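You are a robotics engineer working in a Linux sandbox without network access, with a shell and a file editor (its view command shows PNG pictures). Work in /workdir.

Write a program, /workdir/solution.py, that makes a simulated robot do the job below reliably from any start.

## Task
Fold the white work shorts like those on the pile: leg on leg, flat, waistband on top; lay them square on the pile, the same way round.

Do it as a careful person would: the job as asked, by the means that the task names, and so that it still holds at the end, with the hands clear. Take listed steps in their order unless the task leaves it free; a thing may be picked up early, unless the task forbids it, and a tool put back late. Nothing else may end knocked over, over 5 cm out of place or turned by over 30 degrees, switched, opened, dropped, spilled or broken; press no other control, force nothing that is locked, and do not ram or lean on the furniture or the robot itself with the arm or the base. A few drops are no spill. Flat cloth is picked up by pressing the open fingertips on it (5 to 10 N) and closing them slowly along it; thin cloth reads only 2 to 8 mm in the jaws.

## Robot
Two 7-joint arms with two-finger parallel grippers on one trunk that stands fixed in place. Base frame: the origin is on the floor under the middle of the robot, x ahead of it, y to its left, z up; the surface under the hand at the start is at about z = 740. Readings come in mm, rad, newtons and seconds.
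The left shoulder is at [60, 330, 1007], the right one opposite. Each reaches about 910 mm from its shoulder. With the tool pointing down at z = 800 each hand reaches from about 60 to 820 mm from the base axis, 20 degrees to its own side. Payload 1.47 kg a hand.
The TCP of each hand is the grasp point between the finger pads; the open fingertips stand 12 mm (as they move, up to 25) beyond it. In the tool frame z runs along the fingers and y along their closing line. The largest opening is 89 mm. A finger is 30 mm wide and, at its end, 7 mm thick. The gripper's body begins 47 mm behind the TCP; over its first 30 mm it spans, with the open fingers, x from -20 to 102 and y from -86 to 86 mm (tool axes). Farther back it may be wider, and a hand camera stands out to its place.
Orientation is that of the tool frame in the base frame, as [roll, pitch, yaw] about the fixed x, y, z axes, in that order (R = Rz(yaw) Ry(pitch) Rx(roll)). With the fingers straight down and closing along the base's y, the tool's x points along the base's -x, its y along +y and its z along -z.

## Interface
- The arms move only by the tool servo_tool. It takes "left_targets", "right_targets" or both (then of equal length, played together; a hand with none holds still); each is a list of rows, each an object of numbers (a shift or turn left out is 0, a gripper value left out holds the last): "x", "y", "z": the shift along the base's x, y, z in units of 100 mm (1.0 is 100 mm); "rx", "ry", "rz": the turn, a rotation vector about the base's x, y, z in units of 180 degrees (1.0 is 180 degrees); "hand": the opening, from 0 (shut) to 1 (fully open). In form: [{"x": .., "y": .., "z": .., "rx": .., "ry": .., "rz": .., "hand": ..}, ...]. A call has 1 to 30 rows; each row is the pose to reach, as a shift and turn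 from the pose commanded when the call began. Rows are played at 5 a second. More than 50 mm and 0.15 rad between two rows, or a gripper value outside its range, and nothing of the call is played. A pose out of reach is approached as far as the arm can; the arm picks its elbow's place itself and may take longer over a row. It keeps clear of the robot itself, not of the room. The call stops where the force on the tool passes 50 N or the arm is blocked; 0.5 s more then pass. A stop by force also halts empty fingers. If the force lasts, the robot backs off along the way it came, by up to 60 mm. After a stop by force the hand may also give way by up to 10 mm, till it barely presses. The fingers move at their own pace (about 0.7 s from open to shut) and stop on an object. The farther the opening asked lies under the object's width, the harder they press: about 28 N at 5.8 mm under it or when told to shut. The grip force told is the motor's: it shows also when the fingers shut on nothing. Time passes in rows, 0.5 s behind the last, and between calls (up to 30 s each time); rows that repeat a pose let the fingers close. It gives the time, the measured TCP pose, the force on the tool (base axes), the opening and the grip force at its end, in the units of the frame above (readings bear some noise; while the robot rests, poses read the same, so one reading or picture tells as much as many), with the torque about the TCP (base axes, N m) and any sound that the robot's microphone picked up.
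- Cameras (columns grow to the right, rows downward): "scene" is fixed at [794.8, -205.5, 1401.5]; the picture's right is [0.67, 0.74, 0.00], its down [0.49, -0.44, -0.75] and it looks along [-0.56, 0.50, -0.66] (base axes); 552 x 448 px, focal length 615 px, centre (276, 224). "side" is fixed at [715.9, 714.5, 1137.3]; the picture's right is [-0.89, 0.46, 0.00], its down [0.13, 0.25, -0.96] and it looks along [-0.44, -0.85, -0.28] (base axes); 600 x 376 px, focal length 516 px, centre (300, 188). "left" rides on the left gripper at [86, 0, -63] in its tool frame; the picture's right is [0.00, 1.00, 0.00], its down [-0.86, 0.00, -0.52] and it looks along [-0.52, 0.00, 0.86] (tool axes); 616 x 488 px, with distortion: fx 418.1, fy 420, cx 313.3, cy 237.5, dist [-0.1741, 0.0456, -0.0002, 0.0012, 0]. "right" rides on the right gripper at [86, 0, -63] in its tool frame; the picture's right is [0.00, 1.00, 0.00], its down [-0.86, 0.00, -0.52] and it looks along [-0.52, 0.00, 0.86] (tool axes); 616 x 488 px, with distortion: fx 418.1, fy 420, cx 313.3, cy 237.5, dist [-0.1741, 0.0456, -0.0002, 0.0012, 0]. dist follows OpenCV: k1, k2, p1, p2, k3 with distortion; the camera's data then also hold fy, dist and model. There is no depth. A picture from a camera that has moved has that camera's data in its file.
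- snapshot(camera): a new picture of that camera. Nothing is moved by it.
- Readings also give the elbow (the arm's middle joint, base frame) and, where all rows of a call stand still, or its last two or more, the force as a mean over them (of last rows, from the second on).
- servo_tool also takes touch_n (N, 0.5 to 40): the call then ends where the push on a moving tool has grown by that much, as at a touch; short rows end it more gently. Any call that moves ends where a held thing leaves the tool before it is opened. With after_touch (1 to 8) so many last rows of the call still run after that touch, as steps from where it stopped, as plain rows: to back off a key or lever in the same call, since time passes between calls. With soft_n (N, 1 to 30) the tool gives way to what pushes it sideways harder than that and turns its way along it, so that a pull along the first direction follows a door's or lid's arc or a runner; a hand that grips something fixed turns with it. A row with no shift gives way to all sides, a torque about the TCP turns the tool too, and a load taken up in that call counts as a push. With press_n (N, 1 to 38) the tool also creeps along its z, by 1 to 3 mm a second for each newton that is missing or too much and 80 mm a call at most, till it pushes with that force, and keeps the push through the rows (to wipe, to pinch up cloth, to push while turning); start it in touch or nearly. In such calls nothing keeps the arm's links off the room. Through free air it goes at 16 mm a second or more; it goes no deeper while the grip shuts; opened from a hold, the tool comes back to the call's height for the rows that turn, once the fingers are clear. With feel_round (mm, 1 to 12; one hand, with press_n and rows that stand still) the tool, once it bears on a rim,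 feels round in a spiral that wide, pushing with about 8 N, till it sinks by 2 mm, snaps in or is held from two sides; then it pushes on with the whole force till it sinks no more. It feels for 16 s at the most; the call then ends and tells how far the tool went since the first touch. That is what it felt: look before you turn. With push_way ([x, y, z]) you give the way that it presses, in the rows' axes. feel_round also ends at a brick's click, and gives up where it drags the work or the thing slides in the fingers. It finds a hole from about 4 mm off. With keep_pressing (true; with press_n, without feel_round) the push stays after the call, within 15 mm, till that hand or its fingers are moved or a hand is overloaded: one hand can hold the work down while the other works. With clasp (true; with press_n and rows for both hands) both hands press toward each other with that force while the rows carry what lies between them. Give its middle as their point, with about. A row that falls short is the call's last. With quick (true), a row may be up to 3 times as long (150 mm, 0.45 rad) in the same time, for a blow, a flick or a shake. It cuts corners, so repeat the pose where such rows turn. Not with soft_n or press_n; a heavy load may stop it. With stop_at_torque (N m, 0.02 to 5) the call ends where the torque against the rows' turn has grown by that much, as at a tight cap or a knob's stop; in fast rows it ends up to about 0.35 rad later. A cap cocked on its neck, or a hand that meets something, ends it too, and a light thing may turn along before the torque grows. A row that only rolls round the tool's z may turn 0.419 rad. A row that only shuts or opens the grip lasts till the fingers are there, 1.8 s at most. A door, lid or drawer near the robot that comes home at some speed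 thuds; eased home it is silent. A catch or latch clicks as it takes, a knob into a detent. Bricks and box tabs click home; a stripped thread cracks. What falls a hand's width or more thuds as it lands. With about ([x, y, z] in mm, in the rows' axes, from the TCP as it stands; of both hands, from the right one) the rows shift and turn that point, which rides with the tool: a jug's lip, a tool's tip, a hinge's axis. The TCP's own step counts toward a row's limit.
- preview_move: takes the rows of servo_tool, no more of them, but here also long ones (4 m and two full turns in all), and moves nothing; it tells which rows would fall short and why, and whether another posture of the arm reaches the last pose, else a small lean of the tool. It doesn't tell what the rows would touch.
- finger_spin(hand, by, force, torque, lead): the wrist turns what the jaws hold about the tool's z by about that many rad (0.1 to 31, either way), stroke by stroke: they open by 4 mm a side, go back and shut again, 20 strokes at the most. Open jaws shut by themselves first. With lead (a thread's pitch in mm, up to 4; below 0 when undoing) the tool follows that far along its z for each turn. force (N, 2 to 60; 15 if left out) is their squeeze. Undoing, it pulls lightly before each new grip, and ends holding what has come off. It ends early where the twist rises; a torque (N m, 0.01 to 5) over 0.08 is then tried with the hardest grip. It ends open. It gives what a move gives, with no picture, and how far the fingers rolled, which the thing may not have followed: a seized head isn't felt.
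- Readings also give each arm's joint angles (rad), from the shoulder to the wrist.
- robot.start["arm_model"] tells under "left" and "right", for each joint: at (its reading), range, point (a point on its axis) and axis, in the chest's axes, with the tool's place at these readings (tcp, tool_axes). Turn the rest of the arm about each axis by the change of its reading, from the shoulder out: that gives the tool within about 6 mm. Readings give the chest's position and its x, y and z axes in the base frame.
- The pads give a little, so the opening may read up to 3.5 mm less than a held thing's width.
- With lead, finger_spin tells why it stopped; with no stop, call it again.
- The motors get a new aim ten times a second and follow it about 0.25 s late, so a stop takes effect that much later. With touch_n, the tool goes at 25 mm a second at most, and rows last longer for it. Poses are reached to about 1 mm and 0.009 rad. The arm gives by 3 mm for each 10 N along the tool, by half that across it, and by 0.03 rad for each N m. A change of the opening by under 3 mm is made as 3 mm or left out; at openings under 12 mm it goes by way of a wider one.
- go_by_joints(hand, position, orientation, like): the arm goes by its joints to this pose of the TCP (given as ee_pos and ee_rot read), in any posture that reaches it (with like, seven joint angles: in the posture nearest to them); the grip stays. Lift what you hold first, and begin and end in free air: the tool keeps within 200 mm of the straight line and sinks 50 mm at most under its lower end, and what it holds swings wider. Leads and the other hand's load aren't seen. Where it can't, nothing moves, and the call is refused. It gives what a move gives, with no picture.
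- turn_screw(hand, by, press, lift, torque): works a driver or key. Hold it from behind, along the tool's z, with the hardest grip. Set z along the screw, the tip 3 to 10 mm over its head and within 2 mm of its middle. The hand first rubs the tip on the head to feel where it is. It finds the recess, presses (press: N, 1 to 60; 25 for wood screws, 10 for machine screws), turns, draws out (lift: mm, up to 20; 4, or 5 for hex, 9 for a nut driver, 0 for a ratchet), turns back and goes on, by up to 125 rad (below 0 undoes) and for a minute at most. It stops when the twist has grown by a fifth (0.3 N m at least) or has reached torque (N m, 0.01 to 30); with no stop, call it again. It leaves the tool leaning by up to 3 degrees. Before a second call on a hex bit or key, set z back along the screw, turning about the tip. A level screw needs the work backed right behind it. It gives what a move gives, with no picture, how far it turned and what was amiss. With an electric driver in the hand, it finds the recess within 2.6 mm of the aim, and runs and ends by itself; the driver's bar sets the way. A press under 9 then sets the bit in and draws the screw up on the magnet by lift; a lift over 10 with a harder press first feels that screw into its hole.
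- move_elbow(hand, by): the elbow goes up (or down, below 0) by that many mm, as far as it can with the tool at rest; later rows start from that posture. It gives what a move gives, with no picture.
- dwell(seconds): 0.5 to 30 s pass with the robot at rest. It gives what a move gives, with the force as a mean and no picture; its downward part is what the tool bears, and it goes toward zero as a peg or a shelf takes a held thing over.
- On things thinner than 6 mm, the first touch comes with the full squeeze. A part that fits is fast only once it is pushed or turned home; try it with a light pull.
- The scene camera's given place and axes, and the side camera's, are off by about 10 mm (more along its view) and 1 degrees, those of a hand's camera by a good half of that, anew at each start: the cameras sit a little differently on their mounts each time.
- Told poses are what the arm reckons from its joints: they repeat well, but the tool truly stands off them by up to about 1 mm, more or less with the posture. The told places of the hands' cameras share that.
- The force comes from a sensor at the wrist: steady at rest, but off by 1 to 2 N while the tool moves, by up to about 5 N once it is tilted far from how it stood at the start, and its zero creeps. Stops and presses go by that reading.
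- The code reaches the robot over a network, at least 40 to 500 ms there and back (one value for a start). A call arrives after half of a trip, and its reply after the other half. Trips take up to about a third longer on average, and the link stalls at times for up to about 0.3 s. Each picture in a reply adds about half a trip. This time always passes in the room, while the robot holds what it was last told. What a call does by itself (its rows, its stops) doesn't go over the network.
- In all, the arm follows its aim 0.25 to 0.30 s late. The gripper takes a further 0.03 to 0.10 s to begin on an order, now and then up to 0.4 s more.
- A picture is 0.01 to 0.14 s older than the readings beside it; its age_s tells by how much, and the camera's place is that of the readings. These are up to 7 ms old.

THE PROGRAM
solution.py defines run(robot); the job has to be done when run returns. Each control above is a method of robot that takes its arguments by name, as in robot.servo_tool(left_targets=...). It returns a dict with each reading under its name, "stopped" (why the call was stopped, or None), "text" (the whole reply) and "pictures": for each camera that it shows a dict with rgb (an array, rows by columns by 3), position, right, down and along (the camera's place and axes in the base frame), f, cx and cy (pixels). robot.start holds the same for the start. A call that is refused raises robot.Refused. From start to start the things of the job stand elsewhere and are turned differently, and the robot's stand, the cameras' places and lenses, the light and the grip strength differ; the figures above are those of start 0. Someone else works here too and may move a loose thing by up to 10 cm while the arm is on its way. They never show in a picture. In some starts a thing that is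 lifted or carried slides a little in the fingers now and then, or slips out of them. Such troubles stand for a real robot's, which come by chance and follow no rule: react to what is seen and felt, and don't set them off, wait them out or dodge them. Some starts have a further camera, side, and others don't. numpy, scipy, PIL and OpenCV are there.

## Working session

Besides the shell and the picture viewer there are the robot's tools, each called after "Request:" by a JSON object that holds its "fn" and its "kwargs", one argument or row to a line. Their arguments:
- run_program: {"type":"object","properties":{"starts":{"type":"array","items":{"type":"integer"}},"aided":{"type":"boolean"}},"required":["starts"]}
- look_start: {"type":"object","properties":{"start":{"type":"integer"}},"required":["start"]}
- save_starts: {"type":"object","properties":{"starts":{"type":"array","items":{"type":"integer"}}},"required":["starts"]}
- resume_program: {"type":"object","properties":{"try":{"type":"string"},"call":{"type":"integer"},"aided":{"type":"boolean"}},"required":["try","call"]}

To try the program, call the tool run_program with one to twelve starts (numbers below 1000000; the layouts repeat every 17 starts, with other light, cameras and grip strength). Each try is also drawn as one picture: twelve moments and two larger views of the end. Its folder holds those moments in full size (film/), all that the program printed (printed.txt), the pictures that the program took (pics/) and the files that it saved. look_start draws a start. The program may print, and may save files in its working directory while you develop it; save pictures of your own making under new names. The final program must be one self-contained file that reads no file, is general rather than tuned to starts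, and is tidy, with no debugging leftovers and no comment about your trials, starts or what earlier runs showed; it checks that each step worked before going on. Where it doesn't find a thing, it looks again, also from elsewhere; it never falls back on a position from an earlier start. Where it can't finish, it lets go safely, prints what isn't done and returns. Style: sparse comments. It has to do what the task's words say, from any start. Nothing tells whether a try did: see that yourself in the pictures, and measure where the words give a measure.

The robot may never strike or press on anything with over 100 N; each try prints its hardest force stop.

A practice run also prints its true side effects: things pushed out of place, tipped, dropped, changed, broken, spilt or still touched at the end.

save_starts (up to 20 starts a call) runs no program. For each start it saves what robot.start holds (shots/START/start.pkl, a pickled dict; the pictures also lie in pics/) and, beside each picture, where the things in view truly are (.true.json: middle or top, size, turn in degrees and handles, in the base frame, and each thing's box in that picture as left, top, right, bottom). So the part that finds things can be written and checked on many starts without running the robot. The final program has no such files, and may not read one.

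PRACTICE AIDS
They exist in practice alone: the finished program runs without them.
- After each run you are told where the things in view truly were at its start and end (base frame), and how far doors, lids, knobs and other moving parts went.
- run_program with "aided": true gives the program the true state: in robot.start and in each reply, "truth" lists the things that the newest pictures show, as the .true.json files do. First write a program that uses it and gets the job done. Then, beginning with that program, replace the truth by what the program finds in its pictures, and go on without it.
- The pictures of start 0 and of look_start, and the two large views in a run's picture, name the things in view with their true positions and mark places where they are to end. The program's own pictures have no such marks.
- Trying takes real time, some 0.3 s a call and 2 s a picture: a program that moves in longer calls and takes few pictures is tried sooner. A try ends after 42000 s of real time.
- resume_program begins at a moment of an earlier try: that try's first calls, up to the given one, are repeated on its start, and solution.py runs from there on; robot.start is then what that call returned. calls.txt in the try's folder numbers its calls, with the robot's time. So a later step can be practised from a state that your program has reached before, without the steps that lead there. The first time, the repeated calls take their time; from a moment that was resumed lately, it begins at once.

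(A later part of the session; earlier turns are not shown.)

Request:
{"fn": "run_program", "kwargs": {
  "starts": [2,8,16,11,13,14,1,7,0,3,15,6],
  "aided": true
}}

```text
start 2: the program ran to its end; ended at 182 s after 112 calls; force stops 0; side effects: none; picture: runs/009_start2/film.png
truly, at the start (base frame, mm): white work shorts middle [531.0, 196.0, 773.0], its own corners (two of the hem, then the upper outer ends) [[482.0, 198.0, 741.0], [507.0, 83.0, 741.0], [617.0, 87.0, 745.0], [618.0, 238.0, 743.0]], the middle of its top edge [564.0, 124.0, 741.0], 19% lying open; folded white work shorts middle [509.0, 604.0, 764.0], turned -110.0 degrees; guide rod middle [480.0, -420.0, 772.0], turned -90.0 degrees; press roller middle [420.0, -420.0, 772.0], turned -90.0 degrees; folded white work shorts middle [514.0, 618.0, 748.0], turned -113.0 degrees; roller rest middle [445.0, -420.0, 758.0], turned -90.0 degrees; ribbed paste roller middle [350.0, -420.0, 772.0], turned -90.0 degrees
truly, at the end (base frame, mm): white work shorts middle [482.0, 622.0, 782.0], its own corners (two of the hem, then the upper outer ends) [[446.0, 467.0, 784.0], [486.0, 438.0, 783.0], [636.0, 559.0, 788.0], [619.0, 553.0, 790.0]], the middle of its top edge [655.0, 730.0, 788.0], 31% lying open; ribbed paste roller middle [350.0, -420.0, 772.0], turned -90.0 degrees; press roller middle [420.0, -420.0, 772.0], turned -90.0 degrees; guide rod middle [480.0, -420.0, 772.0], turned -90.0 degrees; roller rest middle [445.0, -420.0, 758.0], turned -90.0 degrees; roll spindle middle [540.0, -427.0, 772.0], turned -90.0 degrees; folded white work shorts middle [509.0, 604.0, 764.0], turned -110.0 degrees
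truly, parts that move: left window turns from 0 (shut) to 40 (open) degrees: 0 at the start, 0 to 0 on the way, 0 at the end
overhang [ 7.3503857  19.37075583 20.86716068 21.13724159]

start 8: the program ran to its end; ended at 173 s after 98 calls; force stops 0; side effects: none; picture: runs/009_start8/film.png
truly, at the start (base frame, mm): white work shorts middle [477.0, 183.0, 773.0], its own corners (two of the hem, then the upper outer ends) [[437.0, 211.0, 741.0], [396.0, 101.0, 741.0], [490.0, 44.0, 745.0], [573.0, 171.0, 743.0]], the middle of its top edge [466.0, 104.0, 741.0], 19% lying open; folded white work shorts middle [508.0, 662.0, 764.0], turned -70.0 degrees; folded white work shorts middle [496.0, 672.0, 748.0], turned -73.0 degrees; guide rod middle [430.0, -320.0, 772.0], turned -90.0 degrees
truly, at the end (base frame, mm): white work shorts middle [505.0, 618.0, 775.0], its own corners (two of the hem, then the upper outer ends) [[475.0, 365.0, 752.0], [511.0, 376.0, 741.0], [665.0, 741.0, 741.0], [674.0, 736.0, 758.0]], the middle of its top edge [544.0, 862.0, 787.0], 38% lying open; press roller middle [370.0, -320.0, 772.0], turned -90.0 degrees; guide rod middle [430.0, -320.0, 772.0], turned -90.0 degrees; roll spindle middle [490.0, -327.0, 772.0], turned -90.0 degrees; ribbed paste roller middle [300.0, -320.0, 772.0], turned -90.0 degrees; paster frame middle [425.0, -570.0, 791.0], turned -90.0 degrees; roller rest middle [395.0, -320.0, 758.0], turned -90.0 degrees
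truly, parts that move: left window turns from 0 (shut) to 40 (open) degrees: 0 at the start, 0 to 0 on the way, 0 at the end
overhang [ 43.82255137  25.37417786  30.95885181 123.70739519]

start 16: the program ran to its end; ended at 169 s after 98 calls; force stops 0; side effects: none; picture: runs/009_start16/film.png
truly, at the start (base frame, mm): white work shorts middle [616.0, 178.0, 773.0], its own corners (two of the hem, then the upper outer ends) [[572.0, 200.0, 741.0], [548.0, 85.0, 741.0], [651.0, 44.0, 745.0], [712.0, 182.0, 743.0]], the middle of its top edge [617.0, 99.0, 741.0], 19% lying open; folded white work shorts middle [535.0, 704.0, 764.0], turned -73.0 degrees; folded white work shorts middle [525.0, 712.0, 748.0], turned -75.0 degrees; ribbed paste roller middle [400.0, -320.0, 772.0], turned -90.0 degrees; press roller middle [470.0, -320.0, 772.0], turned -90.0 degrees; guide rod middle [530.0, -320.0, 772.0], turned -90.0 degrees
truly, at the end (base frame, mm): white work shorts middle [532.0, 640.0, 772.0], its own corners (two of the hem, then the upper outer ends) [[502.0, 383.0, 760.0], [526.0, 368.0, 754.0], [694.0, 770.0, 744.0], [696.0, 778.0, 769.0]], the middle of its top edge [573.0, 893.0, 778.0], 40% lying open; ribbed paste roller middle [400.0, -320.0, 772.0], turned -90.0 degrees; press roller middle [470.0, -320.0, 772.0], turned -90.0 degrees; guide rod middle [530.0, -320.0, 772.0], turned -90.0 degrees; paster frame middle [525.0, -570.0, 791.0], turned -90.0 degrees; roller rest middle [495.0, -320.0, 758.0], turned -90.0 degrees; roll spindle middle [590.0, -327.0, 772.0], turned -90.0 degrees
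overhang [ 42.81297421  17.38497641  35.25935698 158.41494714]

start 11: the program ran to its end; ended at 111 s after 59 calls; force stops 0; side effects: none; picture: runs/009_start11/film.png
truly, at the start (base frame, mm): white work shorts middle [568.0, -193.0, 773.0], its own corners (two of the hem, then the upper outer ends) [[520.0, -183.0, 741.0], [528.0, -301.0, 741.0], [637.0, -313.0, 745.0], [660.0, -163.0, 743.0]], the middle of its top edge [591.0, -269.0, 741.0], 19% lying open; ribbed paste roller middle [400.0, -720.0, 772.0], turned -90.0 degrees; press roller middle [470.0, -720.0, 772.0], turned -90.0 degrees; guide rod middle [530.0, -720.0, 772.0], turned -90.0 degrees
truly, at the end (base frame, mm): white work shorts middle [547.0, -118.0, 747.0], its own corners (two of the hem, then the upper outer ends) [[328.0, 104.0, 744.0], [353.0, -207.0, 741.0], [737.0, -337.0, 765.0], [789.0, 21.0, 753.0]], the middle of its top edge [782.0, -162.0, 742.0], 78% lying open; lid middle [5.0, 688.0, 1070.0], turned -16.0 degrees
Not done: a corner of the shorts is not where it was laid.

start 13: the program ran to its end; ended at 183 s after 103 calls; force stops 0; side effects: none; picture: runs/009_start13/film.png
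truly, at the start (base frame, mm): white work shorts middle [589.0, -6.0, 773.0], its own corners (two of the hem, then the upper outer ends) [[540.0, -3.0, 741.0], [562.0, -118.0, 741.0], [672.0, -117.0, 745.0], [677.0, 34.0, 743.0]], the middle of its top edge [621.0, -79.0, 741.0], 19% lying open; folded white work shorts middle [614.0, 336.0, 764.0], turned -95.0 degrees; folded white work shorts middle [606.0, 342.0, 748.0], turned -98.0 degrees
truly, at the end (base frame, mm): white work shorts middle [582.0, 358.0, 782.0], its own corners (two of the hem, then the upper outer ends) [[607.0, 213.0, 782.0], [615.0, 215.0, 799.0], [755.0, 315.0, 772.0], [730.0, 292.0, 789.0]], the middle of its top edge [750.0, 469.0, 798.0], 32% lying open; ribbed paste roller middle [450.0, -570.0, 772.0], turned -90.0 degrees; press roller middle [520.0, -570.0, 772.0], turned -90.0 degrees; roller rest middle [545.0, -570.0, 758.0], turned -90.0 degrees; guide rod middle [580.0, -570.0, 772.0], turned -90.0 degrees
overhang [12.14595078  7.62933624 29.58270674  5.10733309]

start 14: the program ran to its end; ended at 166 s after 93 calls; force stops 0; side effects: none; picture: runs/009_start14/film.png
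truly, at the start (base frame, mm): white work shorts middle [505.0, -5.0, 773.0], its own corners (two of the hem, then the upper outer ends) [[466.0, 23.0, 741.0], [422.0, -86.0, 741.0], [516.0, -144.0, 745.0], [601.0, -19.0, 743.0]], the middle of its top edge [493.0, -84.0, 741.0], 19% lying open
truly, at the end (base frame, mm): white work shorts middle [542.0, 483.0, 782.0], its own corners (two of the hem, then the upper outer ends) [[597.0, 345.0, 775.0], [620.0, 334.0, 777.0], [710.0, 472.0, 785.0], [683.0, 435.0, 794.0]], the middle of its top edge [685.0, 623.0, 794.0], 31% lying open; ribbed paste roller middle [350.0, -570.0, 772.0], turned -90.0 degrees; press roller middle [420.0, -570.0, 772.0], turned -90.0 degrees; guide rod middle [480.0, -570.0, 772.0], turned -90.0 degrees; roller rest middle [445.0, -570.0, 758.0], turned -90.0 degrees; folded white work shorts middle [580.0, 460.0, 764.0], turned -88.0 degrees; roll spindle middle [540.0, -577.0, 772.0], turned -90.0 degrees
overhang [ 5.35402062 10.55041644 33.71580758 -0.55995601]

start 1: the program ran to its end; ended at 227 s after 121 calls; force stops 0; side effects: none; picture: runs/009_start1/film.png
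truly, at the start (base frame, mm): white work shorts middle [505.0, 107.0, 773.0], its own corners (two of the hem, then the upper outer ends) [[456.0, 110.0, 741.0], [478.0, -6.0, 741.0], [588.0, -5.0, 745.0], [593.0, 146.0, 743.0]], the middle of its top edge [537.0, 34.0, 741.0], 19% lying open; guide rod middle [430.0, -470.0, 772.0], turned -90.0 degrees; press roller middle [370.0, -470.0, 772.0], turned -90.0 degrees; roller rest middle [395.0, -470.0, 758.0], turned -90.0 degrees; folded white work shorts middle [517.0, 533.0, 764.0], turned -74.0 degrees; ribbed paste roller middle [300.0, -470.0, 772.0], turned -90.0 degrees
truly, at the end (base frame, mm): white work shorts middle [475.0, 533.0, 782.0], its own corners (two of the hem, then the upper outer ends) [[511.0, 381.0, 773.0], [566.0, 408.0, 780.0], [643.0, 535.0, 775.0], [641.0, 528.0, 798.0]], the middle of its top edge [599.0, 689.0, 797.0], 32% lying open; press roller middle [370.0, -470.0, 772.0], turned -90.0 degrees; guide rod middle [430.0, -470.0, 772.0], turned -90.0 degrees; ribbed paste roller middle [300.0, -470.0, 772.0], turned -90.0 degrees; roller rest middle [395.0, -470.0, 758.0], turned -90.0 degrees; roll spindle middle [490.0, -477.0, 772.0], turned -90.0 degrees; folded white work shorts middle [517.0, 533.0, 764.0], turned -74.0 degrees; folded white work shorts middle [508.0, 541.0, 748.0], turned -77.0 degrees
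overhang [-1.54107765  4.00360759 37.50382678 19.80423865]

start 7: the program ran to its end; ended at 191 s after 108 calls; force stops 0; side effects: none; picture: runs/009_start7/film.png
truly, at the start (base frame, mm): white work shorts middle [511.0, 100.0, 773.0], its own corners (two of the hem, then the upper outer ends) [[470.0, 126.0, 741.0], [432.0, 15.0, 741.0], [528.0, -38.0, 745.0], [607.0, 91.0, 743.0]], the middle of its top edge [502.0, 20.0, 741.0], 19% lying open; folded white work shorts middle [596.0, 423.0, 764.0], turned -75.0 degrees; folded white work shorts middle [588.0, 430.0, 748.0], turned -77.0 degrees
truly, at the end (base frame, mm): white work shorts middle [556.0, 436.0, 782.0], its own corners (two of the hem, then the upper outer ends) [[595.0, 296.0, 777.0], [661.0, 298.0, 779.0], [733.0, 467.0, 779.0], [721.0, 436.0, 792.0]], the middle of its top edge [664.0, 602.0, 803.0], 32% lying open; ribbed paste roller middle [350.0, -470.0, 772.0], turned -90.0 degrees; press roller middle [420.0, -470.0, 772.0], turned -90.0 degrees; guide rod middle [480.0, -470.0, 772.0], turned -90.0 degrees; roller rest middle [445.0, -470.0, 758.0], turned -90.0 degrees; roll spindle middle [540.0, -477.0, 772.0], turned -90.0 degrees; folded white work shorts middle [596.0, 423.0, 764.0], turned -75.0 degrees
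overhang [10.85800822 21.28461766 35.63893477  2.0090706 ]

start 0: the program ran to its end; ended at 147 s after 91 calls; force stops 0; side effects: none; picture: runs/009_start0/film.png
truly, at the start (base frame, mm): white work shorts middle [481.0, 145.0, 773.0], its own corners (two of the hem, then the upper outer ends) [[438.0, 168.0, 741.0], [410.0, 54.0, 741.0], [511.0, 9.0, 745.0], [578.0, 145.0, 743.0]], the middle of its top edge [480.0, 65.0, 741.0], 19% lying open; folded white work shorts middle [506.0, 550.0, 764.0], turned -86.0 degrees; folded white work shorts middle [499.0, 550.0, 748.0], turned -88.0 degrees; guide rod middle [430.0, -420.0, 772.0], turned -90.0 degrees; press roller middle [370.0, -420.0, 772.0], turned -90.0 degrees; roller rest middle [395.0, -420.0, 758.0], turned -90.0 degrees; ribbed paste roller middle [300.0, -420.0, 772.0], turned -90.0 degrees; roll spindle middle [490.0, -427.0, 772.0], turned -90.0 degrees
truly, at the end (base frame, mm): white work shorts middle [475.0, 564.0, 782.0], its own corners (two of the hem, then the upper outer ends) [[518.0, 422.0, 774.0], [543.0, 406.0, 775.0], [647.0, 536.0, 775.0], [626.0, 526.0, 790.0]], the middle of its top edge [618.0, 708.0, 797.0], 32% lying open; press roller middle [370.0, -420.0, 772.0], turned -90.0 degrees; guide rod middle [430.0, -420.0, 772.0], turned -90.0 degrees; ribbed paste roller middle [300.0, -420.0, 772.0], turned -90.0 degrees; roll spindle middle [490.0, -427.0, 772.0], turned -90.0 degrees; roller rest middle [395.0, -420.0, 758.0], turned -90.0 degrees; folded white work shorts middle [506.0, 550.0, 764.0], turned -86.0 degrees; folded white work shorts middle [499.0, 550.0, 748.0], turned -88.0 degrees; paster frame middle [425.0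, -670.0, 791.0], turned -90.0 degrees
overhang [ 7.72048254  4.29645469 23.74795361  9.09564511]

start 3: the program ran to its end; ended at 115 s after 59 calls; force stops 0; side effects: none; picture: runs/009_start3/film.png
truly, at the start (base frame, mm): white work shorts middle [542.0, -174.0, 773.0], its own corners (two of the hem, then the upper outer ends) [[498.0, -155.0, 741.0], [480.0, -271.0, 741.0], [585.0, -306.0, 745.0], [639.0, -165.0, 743.0]], the middle of its top edge [549.0, -253.0, 741.0], 19% lying open; press roller middle [420.0, -670.0, 772.0], turned -90.0 degrees; ribbed paste roller middle [350.0, -670.0, 772.0], turned -90.0 degrees; guide rod middle [480.0, -670.0, 772.0], turned -90.0 degrees; folded white work shorts middle [575.0, 303.0, 764.0], turned -99.0 degrees; roller rest middle [445.0, -670.0, 758.0], turned -90.0 degrees
truly, at the end (base frame, mm): white work shorts middle [492.0, -143.0, 747.0], its own corners (two of the hem, then the upper outer ends) [[274.0, 75.0, 750.0], [258.0, -262.0, 742.0], [686.0, -364.0, 763.0], [736.0, -1.0, 753.0]], the middle of its top edge [727.0, -188.0, 742.0], 80% lying open; ribbed paste roller middle [350.0, -670.0, 772.0], turned -90.0 degrees; press roller middle [420.0, -670.0, 772.0], turned -90.0 degrees
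Not done: a corner of the shorts is not where it was laid.

start 15: the program ran to its end; ended at 149 s after 96 calls; force stops 0; side effects: none; picture: runs/009_start15/film.png
truly, at the start (base frame, mm): white work shorts middle [540.0, 254.0, 773.0], its own corners (two of the hem, then the upper outer ends) [[492.0, 245.0, 741.0], [541.0, 138.0, 741.0], [648.0, 166.0, 745.0], [616.0, 314.0, 743.0]], the middle of its top edge [588.0, 190.0, 741.0], 19% lying open; folded white work shorts middle [493.0, 601.0, 764.0], turned -90.0 degrees; folded white work shorts middle [484.0, 600.0, 748.0], turned -93.0 degrees
truly, at the end (base frame, mm): white work shorts middle [452.0, 162.0, 744.0], its own corners (two of the hem, then the upper outer ends) [[233.0, 383.0, 730.0], [283.0, -173.0, 751.0], [703.0, 16.0, 752.0], [657.0, 359.0, 756.0]], the middle of its top edge [676.0, 184.0, 742.0], 90% lying open; ribbed paste roller middle [350.0, -320.0, 772.0], turned -90.0 degrees; press roller middle [420.0, -320.0, 772.0], turned -90.0 degrees; guide rod middle [480.0, -320.0, 772.0], turned -90.0 degrees; paster frame middle [475.0, -570.0, 791.0], turned -90.0 degrees; roll spindle middle [540.0, -327.0, 772.0], turned -90.0 degrees; roller rest middle [445.0, -320.0, 758.0], turned -90.0 degrees; folded white work shorts middle [493.0, 601.0, 764.0], turned -90.0 degrees
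truly, parts that move: left window turns from 0 (shut) to 40 (open) degrees: 0 at the start, 0 to 0 on the way, 0 at the end
Not done: the shorts did not lie flat.

start 6: the program ran to its end; ended at 204 s after 113 calls; force stops 0; side effects: none; picture: runs/009_start6/film.png
truly, at the start (base frame, mm): white work shorts middle [424.0, 67.0, 773.0], its own corners (two of the hem, then the upper outer ends) [[377.0, 78.0, 741.0], [378.0, -39.0, 741.0], [487.0, -57.0, 745.0], [518.0, 91.0, 743.0]], the middle of its top edge [443.0, -11.0, 741.0], 19% lying open; folded white work shorts middle [435.0, 399.0, 764.0], turned -72.0 degrees; folded white work shorts middle [424.0, 408.0, 748.0], turned -74.0 degrees
truly, at the end (base frame, mm): white work shorts middle [398.0, 406.0, 782.0], its own corners (two of the hem, then the upper outer ends) [[478.0, 264.0, 775.0], [510.0, 285.0, 785.0], [561.0, 408.0, 776.0], [558.0, 408.0, 792.0]], the middle of its top edge [504.0, 579.0, 788.0], 31% lying open; press roller middle [369.0, -524.0, 772.0], turned -88.0 degrees; guide rod middle [429.0, -522.0, 772.0], turned -88.0 degrees; folded white work shorts middle [435.0, 399.0, 764.0], turned -72.0 degrees; ribbed paste roller middle [300.0, -530.0, 772.0], turned -88.0 degrees; roller rest middle [394.0, -523.0, 758.0], turned -88.0 degrees; folded white work shorts middle [424.0, 408.0, 748.0], turned -74.0 degrees; roll spindle middle [489.0, -526.0, 772.0], turned -88.0 degrees
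overhang [ 8.506244    8.42274297 28.12197288  9.04975017]
```

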